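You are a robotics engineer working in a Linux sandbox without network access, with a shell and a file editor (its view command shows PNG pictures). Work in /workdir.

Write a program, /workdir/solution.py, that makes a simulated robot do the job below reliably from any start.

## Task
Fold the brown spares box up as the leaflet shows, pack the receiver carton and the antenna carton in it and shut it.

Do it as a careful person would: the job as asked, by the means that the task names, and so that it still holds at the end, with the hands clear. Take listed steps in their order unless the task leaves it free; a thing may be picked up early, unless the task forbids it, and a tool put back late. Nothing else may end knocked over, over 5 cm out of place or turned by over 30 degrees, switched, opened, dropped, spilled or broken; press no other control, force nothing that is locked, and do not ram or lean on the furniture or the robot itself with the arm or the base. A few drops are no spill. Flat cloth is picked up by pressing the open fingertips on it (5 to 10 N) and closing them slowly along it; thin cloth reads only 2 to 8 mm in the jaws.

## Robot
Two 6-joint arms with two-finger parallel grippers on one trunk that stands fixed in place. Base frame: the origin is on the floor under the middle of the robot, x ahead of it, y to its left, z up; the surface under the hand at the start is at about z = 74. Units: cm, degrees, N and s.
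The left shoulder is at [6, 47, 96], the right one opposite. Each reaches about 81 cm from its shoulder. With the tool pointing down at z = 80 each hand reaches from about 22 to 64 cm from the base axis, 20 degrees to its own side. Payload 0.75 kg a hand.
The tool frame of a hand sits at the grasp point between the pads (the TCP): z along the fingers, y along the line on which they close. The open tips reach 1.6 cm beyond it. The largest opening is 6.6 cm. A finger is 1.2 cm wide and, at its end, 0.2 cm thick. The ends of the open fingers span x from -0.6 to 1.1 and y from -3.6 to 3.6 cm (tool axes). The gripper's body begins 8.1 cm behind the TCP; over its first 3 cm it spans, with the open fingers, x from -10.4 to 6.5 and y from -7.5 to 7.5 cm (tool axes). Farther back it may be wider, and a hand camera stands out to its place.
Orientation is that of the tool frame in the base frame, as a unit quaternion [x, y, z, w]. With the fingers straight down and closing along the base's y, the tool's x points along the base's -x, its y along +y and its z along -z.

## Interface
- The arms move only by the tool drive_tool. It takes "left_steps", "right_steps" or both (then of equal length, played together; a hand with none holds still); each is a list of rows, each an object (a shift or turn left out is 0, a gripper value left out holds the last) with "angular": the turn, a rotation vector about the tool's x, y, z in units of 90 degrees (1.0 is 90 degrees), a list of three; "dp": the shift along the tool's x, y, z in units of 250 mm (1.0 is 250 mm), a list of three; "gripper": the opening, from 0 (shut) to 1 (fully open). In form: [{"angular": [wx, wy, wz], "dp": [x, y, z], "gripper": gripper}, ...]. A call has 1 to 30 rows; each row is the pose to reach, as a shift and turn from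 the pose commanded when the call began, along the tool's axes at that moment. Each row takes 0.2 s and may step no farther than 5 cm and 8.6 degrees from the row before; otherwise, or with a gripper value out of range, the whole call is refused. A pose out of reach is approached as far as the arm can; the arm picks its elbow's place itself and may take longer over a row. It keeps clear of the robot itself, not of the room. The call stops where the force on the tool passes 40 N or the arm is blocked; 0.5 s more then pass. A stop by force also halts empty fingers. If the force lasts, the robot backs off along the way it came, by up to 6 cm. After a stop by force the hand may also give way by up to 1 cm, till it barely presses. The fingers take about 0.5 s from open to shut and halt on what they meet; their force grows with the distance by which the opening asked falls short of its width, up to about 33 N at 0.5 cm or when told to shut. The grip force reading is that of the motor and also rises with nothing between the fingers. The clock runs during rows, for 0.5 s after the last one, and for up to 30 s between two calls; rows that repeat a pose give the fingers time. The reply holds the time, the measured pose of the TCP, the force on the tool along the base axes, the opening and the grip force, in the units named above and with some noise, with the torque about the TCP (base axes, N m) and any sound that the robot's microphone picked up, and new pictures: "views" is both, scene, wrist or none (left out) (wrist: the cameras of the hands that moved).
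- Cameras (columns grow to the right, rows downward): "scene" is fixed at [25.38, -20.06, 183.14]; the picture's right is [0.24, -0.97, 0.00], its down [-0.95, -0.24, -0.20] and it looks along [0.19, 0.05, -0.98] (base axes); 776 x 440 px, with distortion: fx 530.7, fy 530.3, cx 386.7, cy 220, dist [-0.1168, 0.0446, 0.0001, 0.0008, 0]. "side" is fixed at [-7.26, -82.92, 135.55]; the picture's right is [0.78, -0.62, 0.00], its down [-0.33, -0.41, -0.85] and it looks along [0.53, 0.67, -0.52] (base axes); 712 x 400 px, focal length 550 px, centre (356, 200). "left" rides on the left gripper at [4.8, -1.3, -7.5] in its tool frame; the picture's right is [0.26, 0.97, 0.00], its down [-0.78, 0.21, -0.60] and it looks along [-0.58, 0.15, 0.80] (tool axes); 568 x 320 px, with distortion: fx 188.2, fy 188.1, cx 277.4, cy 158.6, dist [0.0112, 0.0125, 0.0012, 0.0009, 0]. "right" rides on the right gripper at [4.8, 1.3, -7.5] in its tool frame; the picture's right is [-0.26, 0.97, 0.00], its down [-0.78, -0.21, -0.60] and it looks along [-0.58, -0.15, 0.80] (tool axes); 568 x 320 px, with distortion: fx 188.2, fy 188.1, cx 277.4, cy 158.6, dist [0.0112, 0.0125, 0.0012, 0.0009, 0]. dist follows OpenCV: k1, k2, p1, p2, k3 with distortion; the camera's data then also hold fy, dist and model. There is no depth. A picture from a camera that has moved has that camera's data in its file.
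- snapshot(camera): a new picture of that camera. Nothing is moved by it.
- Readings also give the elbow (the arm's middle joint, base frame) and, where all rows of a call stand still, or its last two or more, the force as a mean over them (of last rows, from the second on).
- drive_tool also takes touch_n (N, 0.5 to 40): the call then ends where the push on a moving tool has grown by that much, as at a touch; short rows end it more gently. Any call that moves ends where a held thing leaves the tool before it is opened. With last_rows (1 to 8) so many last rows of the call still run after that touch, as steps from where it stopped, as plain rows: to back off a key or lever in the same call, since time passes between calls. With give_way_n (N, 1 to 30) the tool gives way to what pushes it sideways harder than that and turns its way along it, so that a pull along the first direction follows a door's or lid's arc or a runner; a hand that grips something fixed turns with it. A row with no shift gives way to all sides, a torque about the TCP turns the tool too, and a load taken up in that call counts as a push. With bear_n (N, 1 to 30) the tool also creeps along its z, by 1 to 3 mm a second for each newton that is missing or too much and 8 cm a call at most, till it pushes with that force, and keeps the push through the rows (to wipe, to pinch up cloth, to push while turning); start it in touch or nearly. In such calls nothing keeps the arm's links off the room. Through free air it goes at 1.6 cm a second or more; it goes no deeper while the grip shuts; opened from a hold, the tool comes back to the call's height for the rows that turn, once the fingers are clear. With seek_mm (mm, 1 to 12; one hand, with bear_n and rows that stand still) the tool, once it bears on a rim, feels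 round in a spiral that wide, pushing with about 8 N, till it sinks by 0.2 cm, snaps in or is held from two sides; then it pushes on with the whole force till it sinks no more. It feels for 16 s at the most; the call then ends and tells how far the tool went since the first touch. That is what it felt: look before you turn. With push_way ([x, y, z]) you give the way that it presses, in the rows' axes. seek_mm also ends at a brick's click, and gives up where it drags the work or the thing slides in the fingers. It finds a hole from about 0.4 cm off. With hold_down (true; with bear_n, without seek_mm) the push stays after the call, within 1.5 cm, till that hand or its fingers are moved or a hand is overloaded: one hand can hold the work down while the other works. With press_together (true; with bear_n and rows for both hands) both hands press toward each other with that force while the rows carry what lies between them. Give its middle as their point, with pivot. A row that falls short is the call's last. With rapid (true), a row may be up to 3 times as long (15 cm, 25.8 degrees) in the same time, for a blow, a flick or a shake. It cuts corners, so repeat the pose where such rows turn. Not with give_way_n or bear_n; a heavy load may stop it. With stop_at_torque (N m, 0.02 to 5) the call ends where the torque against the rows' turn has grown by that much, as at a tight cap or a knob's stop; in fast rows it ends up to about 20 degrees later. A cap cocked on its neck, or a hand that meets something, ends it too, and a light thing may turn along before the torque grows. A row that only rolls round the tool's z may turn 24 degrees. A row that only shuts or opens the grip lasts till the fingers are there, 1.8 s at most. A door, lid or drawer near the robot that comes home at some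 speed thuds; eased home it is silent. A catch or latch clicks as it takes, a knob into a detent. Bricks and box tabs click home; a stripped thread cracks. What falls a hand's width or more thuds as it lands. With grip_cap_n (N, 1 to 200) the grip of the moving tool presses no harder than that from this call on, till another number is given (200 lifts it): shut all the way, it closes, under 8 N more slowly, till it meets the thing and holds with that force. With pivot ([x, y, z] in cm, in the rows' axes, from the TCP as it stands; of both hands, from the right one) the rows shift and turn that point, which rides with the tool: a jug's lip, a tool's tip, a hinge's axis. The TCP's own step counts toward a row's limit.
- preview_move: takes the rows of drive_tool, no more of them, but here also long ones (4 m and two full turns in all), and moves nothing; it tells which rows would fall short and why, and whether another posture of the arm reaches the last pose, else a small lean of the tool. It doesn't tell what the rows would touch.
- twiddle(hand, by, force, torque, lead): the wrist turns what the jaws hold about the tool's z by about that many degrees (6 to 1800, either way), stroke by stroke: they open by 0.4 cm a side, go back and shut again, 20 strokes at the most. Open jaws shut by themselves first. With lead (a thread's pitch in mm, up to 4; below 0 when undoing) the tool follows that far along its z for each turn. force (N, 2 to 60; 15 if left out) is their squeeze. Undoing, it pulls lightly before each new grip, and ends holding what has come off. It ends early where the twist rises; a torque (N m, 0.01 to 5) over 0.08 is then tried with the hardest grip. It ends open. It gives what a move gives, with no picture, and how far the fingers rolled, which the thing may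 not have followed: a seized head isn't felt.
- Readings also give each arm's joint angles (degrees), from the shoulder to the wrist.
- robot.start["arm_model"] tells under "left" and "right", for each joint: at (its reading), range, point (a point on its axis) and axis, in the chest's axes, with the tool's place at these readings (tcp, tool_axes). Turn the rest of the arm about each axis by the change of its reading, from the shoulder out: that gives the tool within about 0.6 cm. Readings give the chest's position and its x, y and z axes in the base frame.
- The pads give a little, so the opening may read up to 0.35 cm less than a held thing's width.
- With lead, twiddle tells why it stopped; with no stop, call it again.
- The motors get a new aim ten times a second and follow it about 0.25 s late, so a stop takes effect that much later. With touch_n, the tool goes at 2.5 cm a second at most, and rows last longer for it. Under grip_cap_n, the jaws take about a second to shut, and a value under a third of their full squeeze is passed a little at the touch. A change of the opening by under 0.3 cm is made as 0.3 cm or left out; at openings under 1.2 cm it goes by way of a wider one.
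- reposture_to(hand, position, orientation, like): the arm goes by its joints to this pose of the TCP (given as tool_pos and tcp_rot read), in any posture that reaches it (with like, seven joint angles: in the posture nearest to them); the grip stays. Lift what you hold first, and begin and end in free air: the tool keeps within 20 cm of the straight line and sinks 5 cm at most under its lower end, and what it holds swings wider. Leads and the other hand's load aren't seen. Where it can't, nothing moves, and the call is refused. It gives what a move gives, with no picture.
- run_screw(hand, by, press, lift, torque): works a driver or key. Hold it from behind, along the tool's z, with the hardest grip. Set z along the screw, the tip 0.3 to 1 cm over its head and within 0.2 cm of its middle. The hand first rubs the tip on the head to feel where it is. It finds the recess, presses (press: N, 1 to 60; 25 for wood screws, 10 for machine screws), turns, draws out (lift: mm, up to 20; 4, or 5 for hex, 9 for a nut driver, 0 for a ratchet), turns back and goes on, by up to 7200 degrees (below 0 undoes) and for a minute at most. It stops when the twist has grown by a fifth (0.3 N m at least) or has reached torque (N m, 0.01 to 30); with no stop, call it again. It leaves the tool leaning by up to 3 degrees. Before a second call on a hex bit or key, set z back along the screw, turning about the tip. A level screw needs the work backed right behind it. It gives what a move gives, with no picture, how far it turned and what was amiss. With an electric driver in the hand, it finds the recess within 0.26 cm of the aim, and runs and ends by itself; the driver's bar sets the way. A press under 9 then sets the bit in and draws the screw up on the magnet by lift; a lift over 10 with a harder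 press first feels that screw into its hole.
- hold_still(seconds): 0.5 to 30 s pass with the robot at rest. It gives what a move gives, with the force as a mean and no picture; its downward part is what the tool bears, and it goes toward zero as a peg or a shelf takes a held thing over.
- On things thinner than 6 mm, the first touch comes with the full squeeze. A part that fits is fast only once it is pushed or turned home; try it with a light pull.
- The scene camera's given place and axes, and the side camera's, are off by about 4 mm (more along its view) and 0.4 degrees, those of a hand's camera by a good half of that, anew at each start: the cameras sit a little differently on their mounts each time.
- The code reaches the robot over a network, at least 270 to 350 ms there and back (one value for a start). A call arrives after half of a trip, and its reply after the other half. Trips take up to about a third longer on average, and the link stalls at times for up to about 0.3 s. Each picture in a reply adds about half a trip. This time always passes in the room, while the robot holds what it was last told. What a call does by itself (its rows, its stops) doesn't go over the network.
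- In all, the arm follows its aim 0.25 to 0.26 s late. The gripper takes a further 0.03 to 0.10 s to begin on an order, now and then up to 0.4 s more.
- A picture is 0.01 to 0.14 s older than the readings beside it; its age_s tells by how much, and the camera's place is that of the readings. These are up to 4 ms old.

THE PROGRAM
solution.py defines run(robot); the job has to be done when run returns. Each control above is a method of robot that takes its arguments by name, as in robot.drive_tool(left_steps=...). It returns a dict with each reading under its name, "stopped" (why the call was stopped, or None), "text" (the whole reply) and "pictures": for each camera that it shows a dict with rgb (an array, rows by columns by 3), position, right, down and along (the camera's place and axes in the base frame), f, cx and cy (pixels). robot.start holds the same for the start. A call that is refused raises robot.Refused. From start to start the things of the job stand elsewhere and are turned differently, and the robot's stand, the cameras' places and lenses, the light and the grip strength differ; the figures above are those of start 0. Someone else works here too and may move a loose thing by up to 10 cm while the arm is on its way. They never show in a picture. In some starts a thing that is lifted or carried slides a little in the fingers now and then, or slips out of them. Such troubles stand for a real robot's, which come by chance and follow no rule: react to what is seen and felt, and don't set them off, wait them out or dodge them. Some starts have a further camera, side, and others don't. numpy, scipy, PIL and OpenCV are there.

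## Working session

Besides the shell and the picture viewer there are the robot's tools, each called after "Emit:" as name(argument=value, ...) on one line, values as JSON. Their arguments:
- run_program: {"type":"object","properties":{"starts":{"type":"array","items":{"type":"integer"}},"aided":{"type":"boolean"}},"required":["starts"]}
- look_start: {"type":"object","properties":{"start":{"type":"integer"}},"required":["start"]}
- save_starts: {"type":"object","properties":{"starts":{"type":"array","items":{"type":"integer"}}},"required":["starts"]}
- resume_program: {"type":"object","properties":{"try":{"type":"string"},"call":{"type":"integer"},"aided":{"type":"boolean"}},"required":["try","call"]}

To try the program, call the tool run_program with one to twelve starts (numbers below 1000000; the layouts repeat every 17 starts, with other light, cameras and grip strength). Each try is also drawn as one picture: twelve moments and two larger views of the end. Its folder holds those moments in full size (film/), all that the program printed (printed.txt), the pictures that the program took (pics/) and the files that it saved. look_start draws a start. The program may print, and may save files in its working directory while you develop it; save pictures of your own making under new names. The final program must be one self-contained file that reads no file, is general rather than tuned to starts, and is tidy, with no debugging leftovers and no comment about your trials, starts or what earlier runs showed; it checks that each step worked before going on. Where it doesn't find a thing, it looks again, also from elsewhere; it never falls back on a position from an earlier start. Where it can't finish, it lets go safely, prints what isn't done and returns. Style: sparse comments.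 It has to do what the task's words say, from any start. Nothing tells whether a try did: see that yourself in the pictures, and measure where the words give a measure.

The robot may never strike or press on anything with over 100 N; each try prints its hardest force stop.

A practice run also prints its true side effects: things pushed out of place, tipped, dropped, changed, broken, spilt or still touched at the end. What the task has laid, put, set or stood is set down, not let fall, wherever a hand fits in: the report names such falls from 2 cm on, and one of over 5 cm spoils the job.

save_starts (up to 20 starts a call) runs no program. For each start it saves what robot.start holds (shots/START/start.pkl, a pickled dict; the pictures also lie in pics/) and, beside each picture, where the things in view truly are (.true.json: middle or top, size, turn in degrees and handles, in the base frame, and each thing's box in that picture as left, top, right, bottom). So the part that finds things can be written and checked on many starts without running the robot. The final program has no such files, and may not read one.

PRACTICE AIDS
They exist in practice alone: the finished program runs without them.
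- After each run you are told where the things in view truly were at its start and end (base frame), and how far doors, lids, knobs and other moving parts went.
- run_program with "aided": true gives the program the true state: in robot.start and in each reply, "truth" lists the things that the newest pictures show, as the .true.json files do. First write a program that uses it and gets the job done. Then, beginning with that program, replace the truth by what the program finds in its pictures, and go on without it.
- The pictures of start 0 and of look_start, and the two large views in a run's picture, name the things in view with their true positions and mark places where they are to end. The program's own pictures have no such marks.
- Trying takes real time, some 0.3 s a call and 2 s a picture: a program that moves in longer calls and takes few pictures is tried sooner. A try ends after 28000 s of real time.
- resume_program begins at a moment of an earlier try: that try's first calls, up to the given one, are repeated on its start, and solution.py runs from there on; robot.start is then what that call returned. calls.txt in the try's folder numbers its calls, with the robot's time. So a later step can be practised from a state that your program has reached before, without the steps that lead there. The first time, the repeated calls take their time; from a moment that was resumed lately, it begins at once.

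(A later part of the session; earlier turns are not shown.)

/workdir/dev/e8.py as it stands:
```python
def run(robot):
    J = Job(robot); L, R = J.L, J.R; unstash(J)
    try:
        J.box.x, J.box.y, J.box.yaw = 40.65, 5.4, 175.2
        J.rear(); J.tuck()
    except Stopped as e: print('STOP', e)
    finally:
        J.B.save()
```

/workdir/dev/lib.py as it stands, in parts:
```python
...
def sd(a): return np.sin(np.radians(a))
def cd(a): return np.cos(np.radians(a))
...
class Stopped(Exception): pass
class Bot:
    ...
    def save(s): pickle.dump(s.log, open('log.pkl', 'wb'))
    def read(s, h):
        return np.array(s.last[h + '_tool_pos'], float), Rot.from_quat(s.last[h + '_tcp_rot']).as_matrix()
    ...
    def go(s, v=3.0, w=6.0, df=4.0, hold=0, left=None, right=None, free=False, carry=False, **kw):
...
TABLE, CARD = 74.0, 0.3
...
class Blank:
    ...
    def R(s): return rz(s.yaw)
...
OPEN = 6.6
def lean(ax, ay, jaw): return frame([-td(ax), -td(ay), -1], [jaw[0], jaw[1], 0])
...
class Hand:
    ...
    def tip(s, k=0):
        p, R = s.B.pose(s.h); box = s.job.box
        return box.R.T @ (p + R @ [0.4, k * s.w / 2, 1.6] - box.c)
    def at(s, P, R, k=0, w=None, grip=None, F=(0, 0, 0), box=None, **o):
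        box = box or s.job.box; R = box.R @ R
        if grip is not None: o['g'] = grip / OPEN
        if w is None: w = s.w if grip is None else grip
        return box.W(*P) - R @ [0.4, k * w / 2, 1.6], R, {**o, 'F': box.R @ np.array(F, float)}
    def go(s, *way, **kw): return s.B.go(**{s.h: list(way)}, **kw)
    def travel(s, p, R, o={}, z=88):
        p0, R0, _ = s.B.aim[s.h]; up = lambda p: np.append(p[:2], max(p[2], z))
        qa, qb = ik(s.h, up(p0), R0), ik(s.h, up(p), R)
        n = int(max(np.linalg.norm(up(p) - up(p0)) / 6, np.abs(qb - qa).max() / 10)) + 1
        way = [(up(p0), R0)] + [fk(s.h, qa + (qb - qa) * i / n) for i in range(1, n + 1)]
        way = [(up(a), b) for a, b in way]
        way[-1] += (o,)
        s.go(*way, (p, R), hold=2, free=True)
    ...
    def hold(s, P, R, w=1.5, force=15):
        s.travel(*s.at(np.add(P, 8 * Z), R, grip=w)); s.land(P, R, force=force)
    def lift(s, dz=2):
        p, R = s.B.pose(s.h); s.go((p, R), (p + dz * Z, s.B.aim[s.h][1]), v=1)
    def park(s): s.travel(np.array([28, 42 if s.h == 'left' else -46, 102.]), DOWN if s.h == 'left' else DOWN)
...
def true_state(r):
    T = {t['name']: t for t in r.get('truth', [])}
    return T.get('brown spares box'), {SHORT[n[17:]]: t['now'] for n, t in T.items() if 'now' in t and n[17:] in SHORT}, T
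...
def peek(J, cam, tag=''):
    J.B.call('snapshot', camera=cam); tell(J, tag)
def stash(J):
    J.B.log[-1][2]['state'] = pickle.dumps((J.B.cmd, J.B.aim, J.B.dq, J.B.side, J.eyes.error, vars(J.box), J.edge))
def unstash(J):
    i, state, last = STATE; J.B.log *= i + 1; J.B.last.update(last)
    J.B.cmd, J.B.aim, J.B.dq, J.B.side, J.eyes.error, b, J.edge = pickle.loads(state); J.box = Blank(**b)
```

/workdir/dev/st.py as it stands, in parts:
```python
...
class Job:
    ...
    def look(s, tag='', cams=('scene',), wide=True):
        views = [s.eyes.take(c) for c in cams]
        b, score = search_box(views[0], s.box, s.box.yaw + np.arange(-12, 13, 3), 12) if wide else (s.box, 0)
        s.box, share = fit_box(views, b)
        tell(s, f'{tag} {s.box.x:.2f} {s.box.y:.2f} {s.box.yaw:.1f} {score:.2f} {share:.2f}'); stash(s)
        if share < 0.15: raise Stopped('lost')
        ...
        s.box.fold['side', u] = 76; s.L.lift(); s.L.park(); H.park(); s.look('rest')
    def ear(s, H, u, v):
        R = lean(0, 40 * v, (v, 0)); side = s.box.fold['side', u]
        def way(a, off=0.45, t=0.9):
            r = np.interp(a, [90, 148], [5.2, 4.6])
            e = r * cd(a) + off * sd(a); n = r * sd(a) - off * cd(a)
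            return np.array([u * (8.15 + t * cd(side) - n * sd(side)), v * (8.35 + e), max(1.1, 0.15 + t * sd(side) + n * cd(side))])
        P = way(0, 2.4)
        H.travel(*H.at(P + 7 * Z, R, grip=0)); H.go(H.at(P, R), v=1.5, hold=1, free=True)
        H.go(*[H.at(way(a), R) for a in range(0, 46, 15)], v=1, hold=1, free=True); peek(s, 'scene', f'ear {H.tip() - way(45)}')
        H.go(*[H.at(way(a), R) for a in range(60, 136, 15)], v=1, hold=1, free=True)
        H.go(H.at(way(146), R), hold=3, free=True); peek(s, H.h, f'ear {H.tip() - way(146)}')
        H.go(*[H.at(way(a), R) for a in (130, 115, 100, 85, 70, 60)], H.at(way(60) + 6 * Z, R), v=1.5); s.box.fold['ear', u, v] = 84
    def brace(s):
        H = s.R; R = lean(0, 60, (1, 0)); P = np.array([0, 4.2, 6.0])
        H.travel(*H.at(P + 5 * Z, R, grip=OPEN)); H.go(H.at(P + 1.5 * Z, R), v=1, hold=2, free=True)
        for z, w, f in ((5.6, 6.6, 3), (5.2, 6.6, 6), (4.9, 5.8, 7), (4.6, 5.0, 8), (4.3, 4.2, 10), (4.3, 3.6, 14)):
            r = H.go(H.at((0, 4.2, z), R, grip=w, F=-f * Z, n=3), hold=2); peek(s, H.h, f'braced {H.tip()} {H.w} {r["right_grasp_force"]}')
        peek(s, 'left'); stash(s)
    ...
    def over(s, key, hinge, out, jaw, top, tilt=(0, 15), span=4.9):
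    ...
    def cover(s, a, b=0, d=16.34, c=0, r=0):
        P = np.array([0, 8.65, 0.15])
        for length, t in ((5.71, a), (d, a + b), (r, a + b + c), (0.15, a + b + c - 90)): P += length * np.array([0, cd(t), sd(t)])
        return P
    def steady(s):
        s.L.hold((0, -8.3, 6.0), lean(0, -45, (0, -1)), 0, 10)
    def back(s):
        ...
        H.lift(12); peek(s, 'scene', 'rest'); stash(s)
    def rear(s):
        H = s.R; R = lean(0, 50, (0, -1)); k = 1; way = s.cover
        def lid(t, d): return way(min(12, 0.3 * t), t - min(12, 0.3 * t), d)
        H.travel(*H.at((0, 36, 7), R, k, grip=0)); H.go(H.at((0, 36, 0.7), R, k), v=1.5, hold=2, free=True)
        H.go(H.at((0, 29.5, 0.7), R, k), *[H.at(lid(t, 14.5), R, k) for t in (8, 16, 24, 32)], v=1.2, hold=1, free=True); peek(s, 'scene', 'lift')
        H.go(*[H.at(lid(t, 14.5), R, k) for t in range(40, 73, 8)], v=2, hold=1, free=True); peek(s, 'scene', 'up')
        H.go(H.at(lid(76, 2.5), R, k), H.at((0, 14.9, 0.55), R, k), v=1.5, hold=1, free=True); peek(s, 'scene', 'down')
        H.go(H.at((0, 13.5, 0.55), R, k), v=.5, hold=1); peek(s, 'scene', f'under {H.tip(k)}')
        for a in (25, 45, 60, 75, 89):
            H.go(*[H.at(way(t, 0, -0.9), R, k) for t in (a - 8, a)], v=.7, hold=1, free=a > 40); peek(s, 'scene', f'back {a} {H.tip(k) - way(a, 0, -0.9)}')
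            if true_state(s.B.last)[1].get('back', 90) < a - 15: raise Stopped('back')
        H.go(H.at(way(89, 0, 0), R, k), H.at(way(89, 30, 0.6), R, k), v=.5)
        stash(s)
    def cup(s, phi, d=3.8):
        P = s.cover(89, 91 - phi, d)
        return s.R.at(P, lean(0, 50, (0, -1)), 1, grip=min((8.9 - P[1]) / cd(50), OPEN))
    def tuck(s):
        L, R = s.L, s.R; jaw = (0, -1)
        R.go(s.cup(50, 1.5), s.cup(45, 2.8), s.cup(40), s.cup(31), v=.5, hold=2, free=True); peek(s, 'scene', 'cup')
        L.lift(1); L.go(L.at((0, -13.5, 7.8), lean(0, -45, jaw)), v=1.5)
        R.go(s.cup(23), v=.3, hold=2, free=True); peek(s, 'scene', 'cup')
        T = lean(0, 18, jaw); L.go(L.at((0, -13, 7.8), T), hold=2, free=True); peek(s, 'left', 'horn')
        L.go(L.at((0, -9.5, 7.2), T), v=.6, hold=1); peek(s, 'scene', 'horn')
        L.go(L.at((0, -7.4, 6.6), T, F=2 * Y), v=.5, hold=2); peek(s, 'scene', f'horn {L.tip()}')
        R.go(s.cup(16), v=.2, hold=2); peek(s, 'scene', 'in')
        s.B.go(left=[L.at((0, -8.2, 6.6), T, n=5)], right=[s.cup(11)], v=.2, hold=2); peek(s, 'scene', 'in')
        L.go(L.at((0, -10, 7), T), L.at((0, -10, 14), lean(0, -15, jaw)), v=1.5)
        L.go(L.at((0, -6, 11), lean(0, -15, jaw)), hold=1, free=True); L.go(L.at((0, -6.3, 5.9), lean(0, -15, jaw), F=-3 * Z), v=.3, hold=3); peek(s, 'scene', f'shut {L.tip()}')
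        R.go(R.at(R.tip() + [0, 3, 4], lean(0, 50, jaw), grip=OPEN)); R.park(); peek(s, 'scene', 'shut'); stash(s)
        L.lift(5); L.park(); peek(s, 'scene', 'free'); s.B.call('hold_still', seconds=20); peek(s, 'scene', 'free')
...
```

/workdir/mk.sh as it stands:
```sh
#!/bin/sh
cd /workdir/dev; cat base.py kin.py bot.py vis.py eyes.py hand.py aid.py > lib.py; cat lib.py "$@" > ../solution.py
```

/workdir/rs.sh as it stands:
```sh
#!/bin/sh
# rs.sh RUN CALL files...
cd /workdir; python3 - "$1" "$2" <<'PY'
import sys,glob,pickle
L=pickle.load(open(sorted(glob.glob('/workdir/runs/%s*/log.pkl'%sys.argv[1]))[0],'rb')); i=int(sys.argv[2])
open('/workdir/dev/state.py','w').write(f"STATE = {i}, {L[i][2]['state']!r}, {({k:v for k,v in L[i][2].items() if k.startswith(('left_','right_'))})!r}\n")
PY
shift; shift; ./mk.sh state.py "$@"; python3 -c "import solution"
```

```bash
cd /workdir
python3 - <<'E'
s=open('dev/st.py').read()
a=s.index("    def ear(s"); b=s.index("    def brace")
s=s[:a]+'''    def ear(s, H, u, v, start=0, top=146):
        side = s.box.fold['side', u]; R = lean(-u * max(0, (top - 150) + (side - 85)), 40 * v, (v, 0))
        def way(a, off=0.45, t=0.9):
            r = np.interp(a, [90, 148], [5.2, 4.6])
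            e = r * cd(a) + off * sd(a); n = r * sd(a) - off * cd(a)
            return np.array([u * (8.15 + t * cd(side) - n * sd(side)), v * (8.35 + e), max(1.1, 0.15 + t * sd(side) + n * cd(side))])
        P = way(start, 2.4)
        H.travel(*H.at(P + 7 * Z, R, grip=0)); H.go(H.at(P, R), v=1.5, hold=1, free=True)
        H.go(*[H.at(way(a), R) for a in range(start, top - 10, 15)], v=1, hold=1, free=True)
        H.go(H.at(way(top), R), hold=3, free=True); peek(s, H.h, f'ear {H.tip() - way(top)}')
        H.go(*[H.at(way(a), R) for a in (145, 130, 115, 100, 85, 70)], H.at(way(70) + 6 * Z, R), v=1.5); s.box.fold['ear', u, v] = 84
'''+s[b:]
open('dev/st.py','w').write(s)
open('dev/e8.py','w').write('''def run(robot):
    J = Job(robot); L, R = J.L, J.R; unstash(J)
    try:
        L.lift(12); L.park(); R.park(); J.look()
        J.steady(); J.box.fold.update({('side', 1): 89, ('side', -1): 89})
        J.ear(R, 1, 1, 60, 162); J.ear(R, -1, 1, 60, 162); peek(J, 'scene'); stash(J)
        J.back(); R.park(); L.lift(5)
        L.hold((0, 16.5, CARD), lean(0, -30, (-1, 0)), force=18); peek(J, 'scene', 'held'); stash(J)
        J.over('flap', (0, 30.7), (0, 1), (0, -1), 105, (0, 0))
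        L.lift(12); R.park(); L.park(); J.look()
    except Stopped as e: print('STOP', e)
    finally:
        J.B.save()
''')
E
./rs.sh 037 444 st.py e8.py
```

```text
(no output)
```

Emit:
resume_program(try="runs/037_start10", call=444, aided=true)

```text
start 10: the program ran to its end; ended at 1201 s after 69 calls; force stops 0; side effects: none; picture: runs/041_start10/film.png
truly, at the start (base frame, cm): brown spares box middle [40.5, 1.8, 74.1], turned 164.0 degrees; receiver carton middle [33.3, 29.1, 74.8], turned -5.0 degrees; brown spares box inside top [40.5, 1.6, 74.3], turned 164.0 degrees; antenna carton middle [49.5, 30.0, 74.8], turned -103.0 degrees; brown spares box back wall middle [37.4, -9.3, 74.1], turned to -0.0 degrees (shut 90.0, open 0.0); brown spares box right back ear middle [26.9, -6.0, 74.1], turned to 0.0 degrees (shut 90.0, open 0.0); brown spares box right side middle [29.9, 4.8, 74.1], turned to -0.0 degrees (shut 90.0, open 0.0); brown spares box left back ear middle [48.0, -12.1, 74.1], turned to 0.0 degrees (shut 90.0, open 0.0); brown spares box left side middle [51.1, -1.3, 74.1], turned to -0.0 degrees (shut 90.0, open 0.0); brown spares box lid middle [34.3, -19.9, 74.1], turned to 0.0 degrees (shut 90.0, open 0.0); brown spares box right lid wing middle [24.7, -17.5, 74.1], turned to 0.0 degrees (shut 90.0, open 0.0); brown spares box front wall middle [43.7, 12.8, 74.1], turned to -0.0 degrees (shut 90.0, open 0.0); brown spares box right front ear middle [33.1, 15.6, 74.1], turned to -0.0 degrees (shut 90.0, open 0.0); brown spares box wall top middle [44.6, 15.9, 74.1], turned to -0.0 degrees (shut 90.0, open 0.0); brown spares box left lid wing middle [43.8, -23.0, 74.1], turned to 0.0 degrees (shut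 90.0, open 0.0); brown spares box left front ear middle [54.2, 9.5, 74.1], turned to -0.0 degrees (shut 90.0, open 0.0)
truly, at the end (base frame, cm): brown spares box middle [40.5, 5.6, 74.1], turned 175.0 degrees; receiver carton middle [33.3, 29.1, 74.8], turned -5.0 degrees; brown spares box inside top [40.5, 5.4, 74.3], turned 175.0 degrees; antenna carton middle [49.5, 30.0, 74.8], turned -103.0 degrees; brown spares box lid flap middle [37.8, -26.3, 76.1], turned to 56.0 degrees (shut 90.0, open 0.0); orange t-shirt middle [48.4, -67.2, 78.0], its own corners (two of the hem, then the upper outer ends) [[49.3, -55.4, 74.2], [50.2, -68.3, 74.2], [38.0, -57.1, 74.2], [55.4, -59.9, 74.1]], the middle of its top edge [46.0, -80.5, 74.5], 13% lying open; brown spares box wall top middle [41.3, 13.9, 79.9], turned to 84.2 degrees (shut 90.0, open 0.0); grey cell spacer middle [54.0, 48.5, 75.0], turned -90.0 degrees; brown spares box right lid wing middle [30.8, -16.5, 76.4], turned to 87.9 degrees (shut 90.0, open 0.0); brown spares box front wall middle [41.3, 14.3, 77.0], turned to 89.5 degrees (shut 90.0, open 0.0); brown spares box inner wall middle [41.2, 13.5, 77.1], turned to 95.1 degrees (shut 90.0, open 0.0); brown spares box lid middle [38.6, -16.8, 74.2], turned to -0.6 degrees (shut 90.0, open 0.0); brown spares box left lid wing middle [46.2, -17.9, 76.4], turned to 89.9 degrees (shut 90.0, open 0.0); brown spares box right side middle [32.4, 6.3, 77.0], turned to 88.9 degrees (shut 90.0, open 0.0); blue pack lid middle [62.7, 48.5, 75.7], turned -90.0 degrees
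truly, parts that move: brown spares box back wall turns from 90 (shut) to 0 (open) degrees: -0 at the start, -0.1 to 89.1 on the way, 0.4 at the end; brown spares box right back ear turns from 90 (shut) to 0 (open) degrees: 0 at the start, 0 to 162.3 on the way, 90.6 at the end; brown spares box right side turns from 90 (shut) to 0 (open) degrees: -0 at the start, -0 to 89 on the way, 88.9 at the end; brown spares box left back ear turns from 90 (shut) to 0 (open) degrees: 0 at the start, 0 to 159.7 on the way, 89.8 at the end; brown spares box left side turns from 90 (shut) to 0 (open) degrees: -0 at the start, -0 to 89 on the way, 88.9 at the end; brown spares box lid turns from 90 (shut) to 0 (open) degrees: 0 at the start, -2.4 to 14.7 on the way, -0.6 at the end; brown spares box right lid wing turns from 90 (shut) to 0 (open) degrees: 0 at the start, 0 to 88.1 on the way, 87.9 at the end; brown spares box front wall turns from 90 (shut) to 0 (open) degrees: -0 at the start, -0 to 90.5 on the way, 89.5 at the end
[450]  40.38 5.45 176.0 0.56 0.74 | 40.5 5.7 176.0  fla=21 top=81 WN=88 fro=90 inn=98 WF=90 SN=89
[461] ear [-0.06  0.2  -0.35] | 40.6 5.5 176.0  top=82 ENb=162 fro=90 inn=97 SN=89 EFb=75 SF=89 WN=88 WF=90 fla=21
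[467] ear [ 0.17 -0.03 -0.1 ] | 40.6 5.5 176.0  top=83 EFb=160 fro=90 inn=96 SF=89 ENf=91 ENb=91 SN=89 WF=90 WN=88
[469]  | 40.6 5.5 176.0  top=83 fro=90 inn=96 EFb=90 ENf=91 ENb=91 SF=89 SN=89 WF=90 WN=88
[474] lift | 40.5 5.5 175.0  top=84 fla=32 fro=90 inn=96 ENf=91 SF=89 lid=15 SN=89 WF=90 WN=88 EFb=90 ENb=91
[476] up | 40.5 5.5 175.0  top=84 fla=26 fro=90 inn=96 ENf=91 lid=11 SF=89 SN=89 WF=90 WN=88 bac=89 EFb=90
[478] rest | 40.5 5.5 175.0  top=84 fla=22 fro=90 inn=95 ENf=91 SF=89 SN=89 WF=90 WN=88 EFb=90 ENb=91
[485] flat | 40.6 5.5 175.0  top=84 fro=90 inn=95 ENf=91 WF=90 WN=88 fla=22 SF=89 SN=89 EFb=90
[487] rest | 40.6 5.5 175.0  top=84 fro=90 inn=95 ENf=91 SF=89 SN=89 WF=90 WN=88 fla=22 EFb=90
[496] held | 40.6 5.4 175.0 t1 EFb=90 ENb=91 WF=90 WN=88 fla=22 SF=89 SN=89 inn=95 top=84 fro=90
[501] carry [-0.08 -0.21 -0.05] | 40.6 5.4 175.0 t1 fla=62 EFb=90 ENb=91 WF=90 WN=88 SF=89 SN=89 inn=95 top=84 fro=90
[505] over [-0.18  0.1   0.  ] | 40.6 5.4 175.0 t1 fla=104 WF=90 EFb=90 ENb=91 WN=88 SF=89 SN=89 inn=95 top=84 fro=90
[508] rest | 40.6 5.4 175.0 t1 fla=56 EFb=90 ENb=91 WF=90 WN=88 SF=89 SN=89 inn=95 top=84 fro=90
[513]  40.32 4.72 175.1 0.54 0.64 | 40.5 5.6 175.0  fla=56 top=84 WN=88 fro=90 inn=95 WF=90 SN=89
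```

```bash
cd /workdir
python3 - <<'E'
s=open('dev/st.py').read()
a=s.index("    def rear(s"); b=s.index("    def cup")
s=s[:a]+'''    def rear(s):
        H = s.R; R = lean(0, 50, (0, -1)); k = 1; way = s.cover
        H.travel(*H.at((0, 36, 7), R, k, grip=0)); H.go(H.at((0, 35, 1.5), R, k), v=1.5, hold=2, free=True)
        H.go(*[H.at(way(a, 2, c=62, r=2), R, k) for a in (0, 8, 16, 24, 32)], v=1.2, hold=1, free=True); peek(s, 'scene', 'lift')
        H.go(*[H.at(way(a, 3, c=62, r=2), R, k) for a in (40, 48, 56, 64)], v=2, hold=1, free=True); peek(s, 'scene', 'up')
        H.go(*[H.at(way(a, 0, c=56, r=2), R, k) for a in (56, 48, 40, 32, 24, 16)], H.at((0, 33, 6), R, k), H.at((0, 32, 1.5), R, k), v=2.5, hold=1, free=True); peek(s, 'scene', 'rest')
        H.go(*[H.at(way(a, 0, 12), R, k) for a in range(8, 89, 8)], v=2, hold=1, free=True); peek(s, 'scene', 'up')
        H.go(H.at(way(90, 10, 11), R, k), H.at(way(90, 25, 9), R, k), H.at(way(90, 32, 3.8), R, k), v=1.5, hold=1, free=True); peek(s, 'scene', 'bent')
        stash(s)
'''+s[b:]
s=s.replace("R.go(s.cup(50, 1.5), s.cup(45, 2.8), s.cup(40), s.cup(31), v=.5","R.go(s.cup(50), s.cup(40), s.cup(31), v=.4")
open('dev/st.py','w').write(s)
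open('dev/e8.py','w').write('''def run(robot):
    J = Job(robot); L, R = J.L, J.R; unstash(J)
    try:
        J.box.x, J.box.y, J.box.yaw = 40.45, 5.55, 175.1
        J.steady(); J.rear(); J.tuck()
    except Stopped as e: print('STOP', e)
    finally:
        J.B.save()
''')
E
./rs.sh 041 513 st.py e8.py
```

```text
(no output)
```

Emit:
resume_program(try="runs/041_start10", call=513, aided=true)

```text
start 10: the program ran to its end; ended at 1314 s after 45 calls; force stops 0; side effects: none; picture: runs/042_start10/film.png
truly, at the start (base frame, cm): brown spares box middle [40.5, 1.8, 74.1], turned 164.0 degrees; receiver carton middle [33.3, 29.1, 74.8], turned -5.0 degrees; brown spares box inside top [40.5, 1.6, 74.3], turned 164.0 degrees; antenna carton middle [49.5, 30.0, 74.8], turned -103.0 degrees; brown spares box back wall middle [37.4, -9.3, 74.1], turned to -0.0 degrees (shut 90.0, open 0.0); brown spares box right back ear middle [26.9, -6.0, 74.1], turned to 0.0 degrees (shut 90.0, open 0.0); brown spares box right side middle [29.9, 4.8, 74.1], turned to -0.0 degrees (shut 90.0, open 0.0); brown spares box left back ear middle [48.0, -12.1, 74.1], turned to 0.0 degrees (shut 90.0, open 0.0); brown spares box left side middle [51.1, -1.3, 74.1], turned to -0.0 degrees (shut 90.0, open 0.0); brown spares box lid middle [34.3, -19.9, 74.1], turned to 0.0 degrees (shut 90.0, open 0.0); brown spares box right lid wing middle [24.7, -17.5, 74.1], turned to 0.0 degrees (shut 90.0, open 0.0); brown spares box front wall middle [43.7, 12.8, 74.1], turned to -0.0 degrees (shut 90.0, open 0.0); brown spares box right front ear middle [33.1, 15.6, 74.1], turned to -0.0 degrees (shut 90.0, open 0.0); brown spares box wall top middle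 [44.6, 15.9, 74.1], turned to -0.0 degrees (shut 90.0, open 0.0); brown spares box left lid wing middle [43.8, -23.0, 74.1], turned to 0.0 degrees (shut 90.0, open 0.0); brown spares box left front ear middle [54.2, 9.5, 74.1], turned to -0.0 degrees (shut 90.0, open 0.0)
truly, at the end (base frame, cm): brown spares box middle [42.6, 14.4, 74.1], turned 172.0 degrees; receiver carton middle [33.3, 29.1, 74.8], turned -5.0 degrees; brown spares box inside top [42.6, 14.2, 74.3], turned 172.0 degrees; antenna carton middle [49.5, 30.0, 74.8], turned -103.0 degrees; brown spares box right front ear middle [38.6, 23.4, 77.0], turned to 89.6 degrees (shut 90.0, open 0.0); brown spares box wall top middle [43.8, 22.7, 79.9], turned to 86.8 degrees (shut 90.0, open 0.0); brown spares box front wall middle [43.8, 23.0, 77.0], turned to 89.5 degrees (shut 90.0, open 0.0); brown spares box inner wall middle [43.7, 22.3, 77.1], turned to 92.4 degrees (shut 90.0, open 0.0); brown spares box right side middle [34.5, 15.5, 77.0], turned to 89.0 degrees (shut 90.0, open 0.0); orange t-shirt middle [48.4, -67.2, 78.0], its own corners (two of the hem, then the upper outer ends) [[49.3, -55.4, 74.2], [50.2, -68.3, 74.2], [38.0, -57.1, 74.2], [55.4, -59.9, 74.1]], the middle of its top edge [46.0, -80.5, 74.5], 13% lying open; grey cell spacer middle [54.0, 48.5, 75.0], turned -90.0 degrees; brown spares box lid flap middle [39.9, -5.6, 94.2], turned to 55.8 degrees (shut 90.0, open 0.0); brown spares box right back ear middle [36.3, 6.9, 77.0], turned to 90.2 degrees (shut 90.0, open 0.0); brown spares box left side middle [50.8, 13.3, 77.0], turned to 89.0 degrees (shut 90.0, open 0.0); blue pack lid middle [62.7, 48.5, 75.7], turned -90.0 degrees; brown spares box right lid wing middle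 [32.9, 0.3, 86.5], turned to 87.9 degrees (shut 90.0, open 0.0)
truly, parts that move: brown spares box back wall turns from 90 (shut) to 0 (open) degrees: -0 at the start, -0.1 to 90.5 on the way, 42.5 at the end; brown spares box right back ear turns from 90 (shut) to 0 (open) degrees: 0 at the start, 0 to 162.3 on the way, 90.2 at the end; brown spares box right side turns from 90 (shut) to 0 (open) degrees: -0 at the start, -0 to 89.1 on the way, 89 at the end; brown spares box left back ear turns from 90 (shut) to 0 (open) degrees: 0 at the start, 0 to 159.7 on the way, 89.6 at the end; brown spares box left side turns from 90 (shut) to 0 (open) degrees: -0 at the start, -0 to 89.1 on the way, 89 at the end; brown spares box lid turns from 90 (shut) to 0 (open) degrees: 0 at the start, -2.4 to 37.4 on the way, 16.8 at the end; brown spares box right lid wing turns from 90 (shut) to 0 (open) degrees: 0 at the start, 0 to 88.1 on the way, 87.9 at the end; brown spares box front wall turns from 90 (shut) to 0 (open) degrees: -0 at the start, -0 to 90.5 on the way, 89.5 at the end
[522] lift | 40.6 5.6 175.0  fla=60 top=84 fro=90 inn=95 lid=2 SF=89 WF=90 WN=88 SN=89 EFb=90 ENb=91 bac=32
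[524] up | 40.6 5.5 175.0  top=84 fla=60 fro=90 inn=95 lid=7 WF=90 SF=89 WN=88 SN=89 EFb=90 ENb=91 bac=62
[526] rest | 40.6 5.5 175.0  top=84 fla=56 fro=90 inn=95 WF=90 SF=89 WN=88 SN=89 EFb=90 ENb=91 bac=7
[528] up | 41.8 6.9 175.0  top=87 fro=90 inn=93 lid=7 fla=56 WN=88 WF=90 SF=89 SN=89 bac=78 ENb=90 EFb=90
[530] bent | 41.8 6.9 175.0  top=87 fro=90 inn=93 lid=10 bac=90 ENb=90 WN=88 EFb=90 WF=90 SF=89 SN=89 fla=56
[532] cup | 41.8 6.8 175.0  top=87 fro=90 inn=92 bac=90 ENb=90 EFb=90 lid=37 WN=88 WF=90 SF=89 fla=56 SN=89
[536] cup | 42.6 13.9 172.0  top=87 lid=17 inn=92 fro=90 bac=52 ENb=90 EFb=90 SN=89 WN=88 WF=90 SF=89 fla=56
[538] horn | 42.6 13.9 172.0  top=87 lid=17 bac=52 inn=92 fro=90 ENf=90 ENb=90 SN=89 EFb=90 WN=88 WF=90 SF=89
[540] horn | 42.6 13.9 172.0  lid=17 bac=52 top=87 SN=89 inn=92 fro=90 ENb=90 EFb=90 ENf=90 SF=89 WN=88 WF=90
[542] horn [ 0.2  -6.98  6.56] | 42.6 14.0 172.0  lid=17 bac=52 ENb=90 SN=89 EFb=90 SF=89 top=87 WN=88 inn=92 WF=90 fro=90 ENf=90
[544] in | 42.6 14.2 172.0  lid=17 bac=50 ENb=90 SN=89 EFb=90 SF=89 WN=88 top=87 WF=90 inn=92 fro=90 ENf=90
[546] in | 42.6 14.2 172.0  lid=17 bac=49 SN=89 ENb=90 top=87 inn=92 SF=89 EFb=90 fro=90 WN=88 ENf=90 WF=90
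[550] shut [ 0.33 -6.37  5.42] | 42.6 14.3 172.0  lid=17 bac=49 SN=89 ENb=90 EFb=90 SF=89 top=87 inn=92 WN=88 fro=90 WF=90 ENf=90
[553] shut | 42.6 14.4 172.0  ENb=90 SN=89 EFb=90 bac=42 SF=89 top=87 inn=92 fro=90 ENf=90 lid=17 WN=88 WF=90
[556] free | 42.6 14.4 172.0  ENf=90 top=87 fro=90 inn=92 SN=89 fla=56 ENb=90 SF=89 WN=88
[558] free | 42.6 14.4 172.0  ENf=90 top=87 fro=90 inn=92 SN=89 fla=56 ENb=90 SF=89 WN=88
```

```bash
cd /workdir
python3 - <<'E'
s=open('dev/st.py').read()
a=s.index("    def rear(s"); b=s.index("    def tuck")
s=s[:a]+'''    def rear(s):
        H = s.R; k = 1; way = s.cover; ori = lambda t: lean(0, np.interp(t, (70, 125), (50, 25)), (0, -1)); R = ori(0)
        H.travel(*H.at((0, 36, 7), R, k, grip=0)); H.go(H.at((0, 35, 1.5), R, k), v=1.5, hold=2, free=True)
        H.go(*[H.at(way(a, 2, c=62, r=2), R, k) for a in (0, 8, 16, 24, 32)], v=1.2, hold=1, free=True); peek(s, 'scene', 'lift')
        H.go(*[H.at(way(min(t, 90), max(t - 90, 5), c=62, r=2), ori(t), k) for t in range(40, 129, 8)], v=2, hold=2, free=True); peek(s, 'scene', 'up')
        H.go(*[H.at(way(a, b, c=56, r=2), ori(a + b), k) for a, b in ((85, 33), (78, 29), (70, 25), (62, 22), (54, 19), (46, 16), (38, 14), (30, 12))], v=2.5, hold=1, free=True); peek(s, 'scene', 'rest')
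        R = lean(0, 55, (0, -1)); H.go(H.at(way(25, 10, 16), R, k), H.at(way(28, 12, 12), R, k), v=2, hold=1, free=True)
        H.go(*[H.at(way(a, 18, 12), R, k) for a in range(40, 91, 10)], v=2, hold=1, free=True); peek(s, 'scene', 'up')
        H.go(H.at(way(90, 28, 10), lean(0, 45, (0, -1)), k), H.at(way(90, 32, 5.2), lean(0, 35, (0, -1)), k), v=1.5, hold=1, free=True); peek(s, 'scene', 'bent')
        stash(s)
    def cup(s, phi, d=5.2):
        P = s.cover(89, 91 - phi, d)
        return s.R.at(P, lean(0, 35, (0, -1)), 1, grip=min((8.95 - P[1]) / cd(35), OPEN))
'''+s[b:]
s=s.replace("R.go(s.cup(50), s.cup(40), s.cup(31), v=.4, hold=2, free=True); peek(s, 'scene', 'cup')","R.go(s.cup(50), s.cup(40), s.cup(28), v=.4, hold=2, free=True); peek(s, 'scene', 'cup')\n        if true_state(s.B.last)[1].get('lid', 90) < 55: raise Stopped('lid')")
s=s.replace("R.go(R.at(R.tip() + [0, 3, 4], lean(0, 50, jaw), grip=OPEN))","R.go(R.at(R.tip() + [0, 3, 4], lean(0, 35, jaw), grip=OPEN))")
open('dev/st.py','w').write(s)
E
./rs.sh 041 513 st.py e8.py
```

```text
(no output)
```

Emit:
resume_program(try="runs/041_start10", call=513, aided=true)

```text
start 10: the program ran to its end; ended at 1319 s after 48 calls; force stops 0; side effects: none; picture: runs/043_start10/film.png
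truly, at the start (base frame, cm): brown spares box middle [40.5, 1.8, 74.1], turned 164.0 degrees; receiver carton middle [33.3, 29.1, 74.8], turned -5.0 degrees; brown spares box inside top [40.5, 1.6, 74.3], turned 164.0 degrees; antenna carton middle [49.5, 30.0, 74.8], turned -103.0 degrees; brown spares box back wall middle [37.4, -9.3, 74.1], turned to -0.0 degrees (shut 90.0, open 0.0); brown spares box right back ear middle [26.9, -6.0, 74.1], turned to 0.0 degrees (shut 90.0, open 0.0); brown spares box right side middle [29.9, 4.8, 74.1], turned to -0.0 degrees (shut 90.0, open 0.0); brown spares box left back ear middle [48.0, -12.1, 74.1], turned to 0.0 degrees (shut 90.0, open 0.0); brown spares box left side middle [51.1, -1.3, 74.1], turned to -0.0 degrees (shut 90.0, open 0.0); brown spares box lid middle [34.3, -19.9, 74.1], turned to 0.0 degrees (shut 90.0, open 0.0); brown spares box right lid wing middle [24.7, -17.5, 74.1], turned to 0.0 degrees (shut 90.0, open 0.0); brown spares box front wall middle [43.7, 12.8, 74.1], turned to -0.0 degrees (shut 90.0, open 0.0); brown spares box right front ear middle [33.1, 15.6, 74.1], turned to -0.0 degrees (shut 90.0, open 0.0); brown spares box wall top middle [44.6, 15.9, 74.1], turned to -0.0 degrees (shut 90.0, open 0.0); brown spares box left lid wing middle [43.8, -23.0, 74.1], turned to 0.0 degrees (shut 90.0, open 0.0); brown spares box left front ear middle [54.2, 9.5, 74.1], turned to -0.0 degrees (shut 90.0, open 0.0)
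truly, at the end (base frame, cm): brown spares box middle [41.1, 5.6, 74.1], turned 175.0 degrees; receiver carton middle [33.3, 29.1, 74.8], turned -5.0 degrees; brown spares box inside top [41.1, 5.5, 74.3], turned 175.0 degrees; antenna carton middle [49.5, 30.0, 74.8], turned -103.0 degrees; brown spares box lid flap middle [41.6, 10.7, 91.6], turned to -2.5 degrees (shut 90.0, open 0.0); orange t-shirt middle [48.4, -67.2, 78.0], its own corners (two of the hem, then the upper outer ends) [[49.3, -55.4, 74.2], [50.2, -68.3, 74.2], [38.0, -57.1, 74.2], [55.4, -59.9, 74.1]], the middle of its top edge [46.0, -80.5, 74.5], 13% lying open; brown spares box wall top middle [41.9, 14.0, 79.9], turned to 84.7 degrees (shut 90.0, open 0.0); grey cell spacer middle [54.0, 48.5, 75.0], turned -90.0 degrees; brown spares box front wall middle [41.9, 14.3, 77.0], turned to 89.5 degrees (shut 90.0, open 0.0); brown spares box inner wall middle [41.9, 13.6, 77.1], turned to 94.5 degrees (shut 90.0, open 0.0); brown spares box right lid wing middle [33.3, 5.0, 83.4], turned to 88.0 degrees (shut 90.0, open 0.0); brown spares box right side middle [33.0, 6.4, 77.0], turned to 89.3 degrees (shut 90.0, open 0.0); blue pack lid middle [62.7, 48.5, 75.7], turned -90.0 degrees; brown spares box lid middle [40.9, 2.6, 84.9], turned to 58.6 degrees (shut 90.0, open 0.0)
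truly, parts that move: brown spares box back wall turns from 90 (shut) to 0 (open) degrees: -0 at the start, -0 to 90.5 on the way, 86.4 at the end; brown spares box right back ear turns from 90 (shut) to 0 (open) degrees: 0 at the start, 0 to 91.6 on the way, 89.4 at the end; brown spares box right side turns from 90 (shut) to 0 (open) degrees: -0 at the start, -0 to 89.3 on the way, 89.3 at the end; brown spares box left back ear turns from 90 (shut) to 0 (open) degrees: 0 at the start, 0 to 91.6 on the way, 89.4 at the end; brown spares box left side turns from 90 (shut) to 0 (open) degrees: -0 at the start, -0 to 89.3 on the way, 89.3 at the end; brown spares box lid turns from 90 (shut) to 0 (open) degrees: 0 at the start, -0.7 to 92.1 on the way, 58.6 at the end; brown spares box right lid wing turns from 90 (shut) to 0 (open) degrees: 0 at the start, 0 to 88.1 on the way, 88 at the end; brown spares box front wall turns from 90 (shut) to 0 (open) degrees: -0 at the start, -0 to 90.5 on the way, 89.5 at the end
[522] lift | 40.6 5.6 175.0  fla=58 top=84 fro=90 inn=95 lid=2 SF=89 WF=90 WN=88 SN=89 EFb=90 ENb=91 bac=32
[525] up | 40.6 5.5 175.0  top=84 fla=66 fro=90 inn=95 lid=39 WF=90 WN=88 SF=89 SN=89 bac=90 EFb=90 ENb=91
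[527] rest | 40.6 5.5 175.0  top=84 fla=56 fro=90 inn=95 lid=16 SF=89 WN=88 WF=90 SN=89 EFb=90 ENb=91 bac=30
[530] up | 40.6 5.5 175.0  top=84 fro=90 lid=28 inn=95 fla=56 WF=90 WN=88 SF=89 SN=89 bac=84 EFb=90 ENb=91
[532] bent | 40.6 5.5 175.0  top=84 lid=34 fro=90 inn=95 WF=90 bac=89 WN=88 EFb=90 ENb=91 fla=55 SF=89 SN=89
[534] cup | 40.6 5.5 175.0  top=85 fro=90 inn=95 lid=56 bac=90 fla=55 EFb=91 ENb=91 WF=90 WN=88 SF=89 SN=89
[538] cup | 40.7 5.8 175.0  bac=90 fla=55 top=85 lid=67 EFb=91 ENb=92 fro=90 inn=95 WF=90 WN=88 SF=89 SN=89
[540] horn | 40.7 5.8 175.0  fla=55 bac=90 top=85 lid=67 EFb=91 ENb=92 fro=90 inn=95 WF=90 WN=88 SF=89 SN=89
[542] horn | 41.0 5.7 174.0  fla=71 top=85 bac=86 fro=90 inn=95 lid=74 EFb=89 ENb=89 WF=90 WN=88 SF=89 SN=89
[544] horn [-1.48 -9.89  6.84] | 41.9 5.2 174.0 t8 top=85 fla=69 fro=90 bac=87 lid=82 EFb=89 ENb=89 WF=89 WN=88 SF=89 SN=89
[546] in | 42.0 5.2 174.0 t7 top=85 fla=68 fro=90 bac=87 lid=82 EFb=89 ENb=89 WF=89 WN=88 SF=89 SN=89
[548] in | 41.4 5.0 175.0  fla=57 top=85 bac=87 fro=90 EFb=89 ENb=89 lid=85 WF=89 WN=88 SF=89 SN=89
[552] shut [ 0.22 -6.24  6.16] | 41.2 5.3 175.0  top=85 fla=-25 bac=88 fro=90 EFb=90 ENb=90 lid=91 WF=89 WN=88 SF=89 SN=89
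[556] shut | 41.2 5.3 175.0  top=85 fla=-31 fro=90 lid=92 WN=88 SN=89 WF=89 SF=89 bac=88 ENb=89 EFb=90
[559] free | 41.1 5.6 175.0  fla=-2 top=85 fro=90 inn=94 WN=88 SN=89 lid=59
[561] free | 41.1 5.6 175.0  fla=-2 top=85 fro=90 inn=94 WN=88 SN=89 lid=59
```

```bash
cd /workdir
python3 - <<'E'
s=open('dev/st.py').read()
s=s.replace("T = lean(0, 18, jaw)","T = lean(0, -26, jaw)")
s=s.replace("peek(s, 'scene', f'horn {L.tip()}')\n","peek(s, 'scene', f'horn {L.tip()}')\n        if true_state(s.B.last)[1].get('flap', 100) < 95: raise Stopped('flap')\n")
open('dev/st.py','w').write(s)
s=open('dev/e8.py').read()
s=s.replace("J.steady(); J.rear(); J.tuck()","J.tuck()")
open('dev/e8.py','w').write(s)
E
./rs.sh 043 532 st.py e8.py
```

```text
(no output)
```

Emit:
resume_program(try="runs/043_start10", call=532, aided=true)

```text
start 10: the program ran to its end; ended at 1317 s after 29 calls; force stops 0; side effects: none; picture: runs/044_start10/film.png
truly, at the start (base frame, cm): brown spares box middle [40.5, 1.8, 74.1], turned 164.0 degrees; receiver carton middle [33.3, 29.1, 74.8], turned -5.0 degrees; brown spares box inside top [40.5, 1.6, 74.3], turned 164.0 degrees; antenna carton middle [49.5, 30.0, 74.8], turned -103.0 degrees; brown spares box back wall middle [37.4, -9.3, 74.1], turned to -0.0 degrees (shut 90.0, open 0.0); brown spares box right back ear middle [26.9, -6.0, 74.1], turned to 0.0 degrees (shut 90.0, open 0.0); brown spares box right side middle [29.9, 4.8, 74.1], turned to -0.0 degrees (shut 90.0, open 0.0); brown spares box left back ear middle [48.0, -12.1, 74.1], turned to 0.0 degrees (shut 90.0, open 0.0); brown spares box left side middle [51.1, -1.3, 74.1], turned to -0.0 degrees (shut 90.0, open 0.0); brown spares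 box lid middle [34.3, -19.9, 74.1], turned to 0.0 degrees (shut 90.0, open 0.0); brown spares box right lid wing middle [24.7, -17.5, 74.1], turned to 0.0 degrees (shut 90.0, open 0.0); brown spares box front wall middle [43.7, 12.8, 74.1], turned to -0.0 degrees (shut 90.0, open 0.0); brown spares box right front ear middle [33.1, 15.6, 74.1], turned to -0.0 degrees (shut 90.0, open 0.0); brown spares box wall top middle [44.6, 15.9, 74.1], turned to -0.0 degrees (shut 90.0, open 0.0); brown spares box left lid wing middle [43.8, -23.0, 74.1], turned to 0.0 degrees (shut 90.0, open 0.0); brown spares box left front ear middle [54.2, 9.5, 74.1], turned to -0.0 degrees (shut 90.0, open 0.0)
truly, at the end (base frame, cm): brown spares box middle [40.8, 6.1, 74.1], turned 175.0 degrees; receiver carton middle [33.3, 29.1, 74.8], turned -5.0 degrees; brown spares box inside top [40.8, 5.9, 74.3], turned 175.0 degrees; antenna carton middle [49.5, 30.0, 74.8], turned -103.0 degrees; brown spares box wall top middle [41.5, 14.4, 79.9], turned to 84.7 degrees (shut 90.0, open 0.0); orange t-shirt middle [48.4, -67.2, 78.0], its own corners (two of the hem, then the upper outer ends) [[49.3, -55.4, 74.2], [50.2, -68.3, 74.2], [38.0, -57.1, 74.2], [55.4, -59.9, 74.1]], the middle of its top edge [46.0, -80.5, 74.5], 13% lying open; grey cell spacer middle [54.0, 48.5, 75.0], turned -90.0 degrees; brown spares box front wall middle [41.6, 14.8, 77.0], turned to 89.5 degrees (shut 90.0, open 0.0); brown spares box inner wall middle [41.5, 14.1, 77.1], turned to 94.5 degrees (shut 90.0, open 0.0); brown spares box lid flap middle [41.5, 13.6, 76.8], turned to 85.4 degrees (shut 90.0, open 0.0); brown spares box right side middle [32.7, 6.8, 77.0], turned to 89.7 degrees (shut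 90.0, open 0.0); brown spares box right lid wing middle [33.0, 6.4, 77.3], turned to 88.2 degrees (shut 90.0, open 0.0); blue pack lid middle [62.7, 48.5, 75.7], turned -90.0 degrees; brown spares box lid middle [40.7, 5.4, 79.5], turned to 94.4 degrees (shut 90.0, open 0.0)
truly, parts that move: brown spares box back wall turns from 90 (shut) to 0 (open) degrees: -0 at the start, -0 to 90.5 on the way, 87.9 at the end; brown spares box right back ear turns from 90 (shut) to 0 (open) degrees: 0 at the start, 0 to 91 on the way, 89.7 at the end; brown spares box right side turns from 90 (shut) to 0 (open) degrees: -0 at the start, -0 to 89.7 on the way, 89.7 at the end; brown spares box left back ear turns from 90 (shut) to 0 (open) degrees: 0 at the start, 0 to 90.9 on the way, 89.7 at the end; brown spares box left side turns from 90 (shut) to 0 (open) degrees: -0 at the start, -0 to 89.7 on the way, 89.7 at the end; brown spares box lid turns from 90 (shut) to 0 (open) degrees: 0 at the start, -0.7 to 94.4 on the way, 94.4 at the end; brown spares box right lid wing turns from 90 (shut) to 0 (open) degrees: 0 at the start, 0 to 88.2 on the way, 88.2 at the end; brown spares box front wall turns from 90 (shut) to 0 (open) degrees: -0 at the start, -0 to 90.5 on the way, 89.5 at the end
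[534] cup | 40.6 5.5 175.0  top=85 fro=90 inn=95 lid=56 bac=90 fla=55 EFb=91 ENb=91 WF=90 WN=88 SF=89 SN=89
[538] cup | 40.7 5.8 175.0  bac=90 fla=55 lid=67 top=85 EFb=91 ENb=91 fro=90 inn=95 WF=90 WN=88 SF=89 SN=89
[540] horn | 40.7 5.8 175.0  bac=90 fla=55 top=85 lid=68 EFb=91 ENb=91 fro=90 inn=95 WF=90 WN=88 SF=89 SN=89
[542] horn | 40.8 5.8 175.0  fla=69 top=85 bac=90 fro=90 inn=95 lid=67 EFb=91 ENb=91 WF=90 WN=88 SF=89 SN=89
[544] horn [-0.05 -7.72  6.49] | 40.8 5.9 175.0  top=85 fla=104 inn=95 bac=90 fro=90 lid=65 EFb=91 ENb=91 WF=90 WN=88 SF=89 SN=89
[546] in | 40.9 6.1 175.0  top=85 fla=108 bac=90 inn=95 fro=90 lid=66 EFb=90 ENb=91 WF=90 WN=88 SF=89 SN=89
[548] in | 40.9 6.1 175.0  fla=94 top=85 bac=88 inn=95 fro=90 EFb=90 ENb=91 lid=79 WF=90 WN=88 SF=89 SN=89
[552] shut [ 0.33 -6.2   5.65] | 40.9 6.1 175.0  top=85 bac=88 fla=86 inn=95 fro=90 EFb=90 ENb=90 lid=94 WN=88 SN=90 WF=90 SF=90
[556] shut | 40.9 6.1 175.0  top=85 inn=94 fla=85 fro=90 lid=94 WN=88 SN=90 WF=89 SF=90 bac=88 ENb=90 EFb=90
[559] free | 40.8 6.1 175.0  top=85 fro=90 inn=94 fla=85 SN=90 WN=88 lid=94
[561] free | 40.8 6.1 175.0  top=85 fro=90 inn=94 fla=85 SN=90 WN=88 lid=94
```

View /workdir/runs/044_start10/film.png

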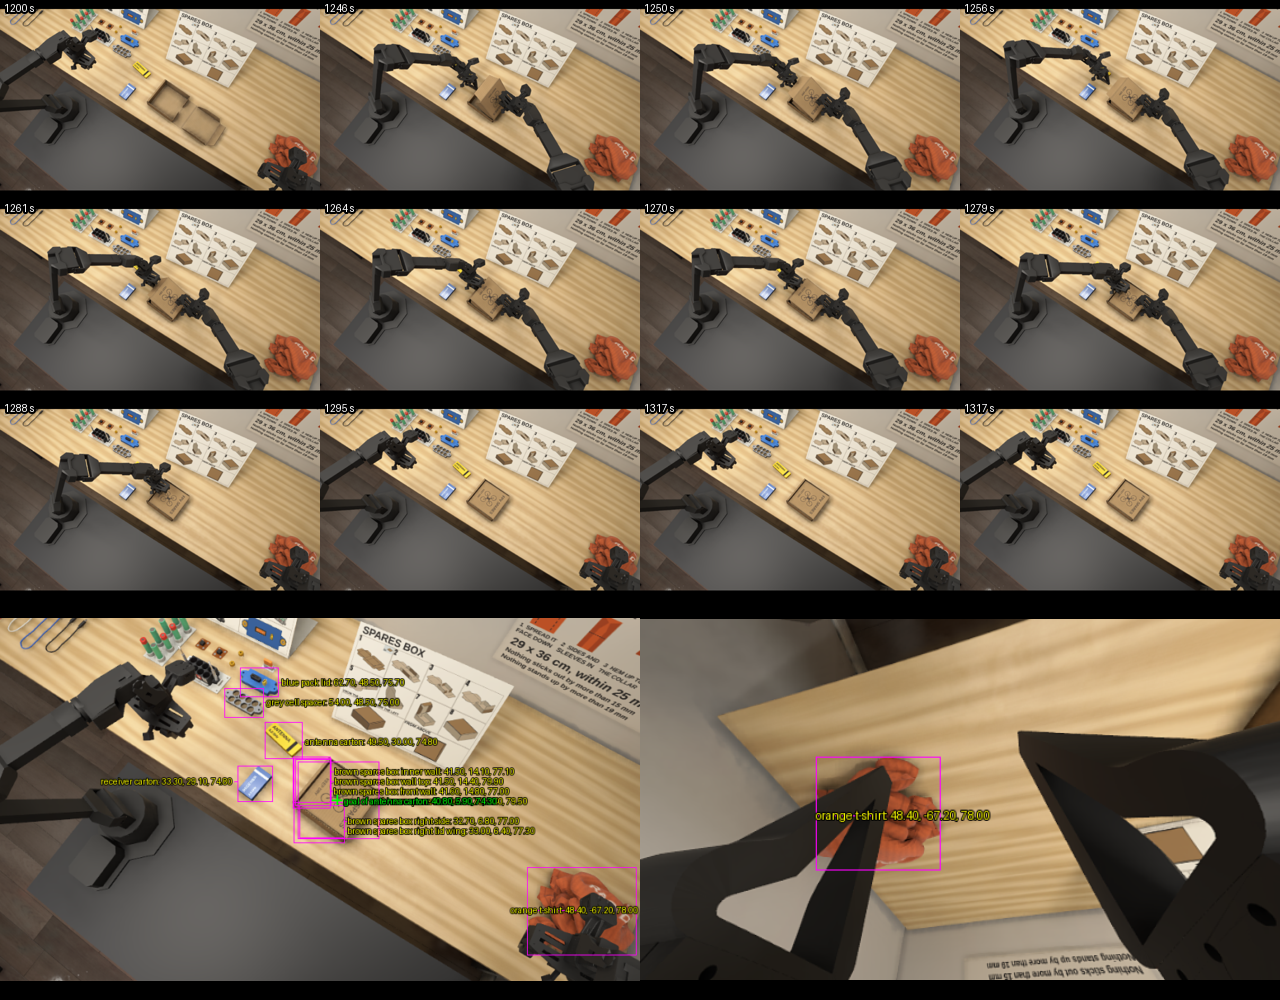

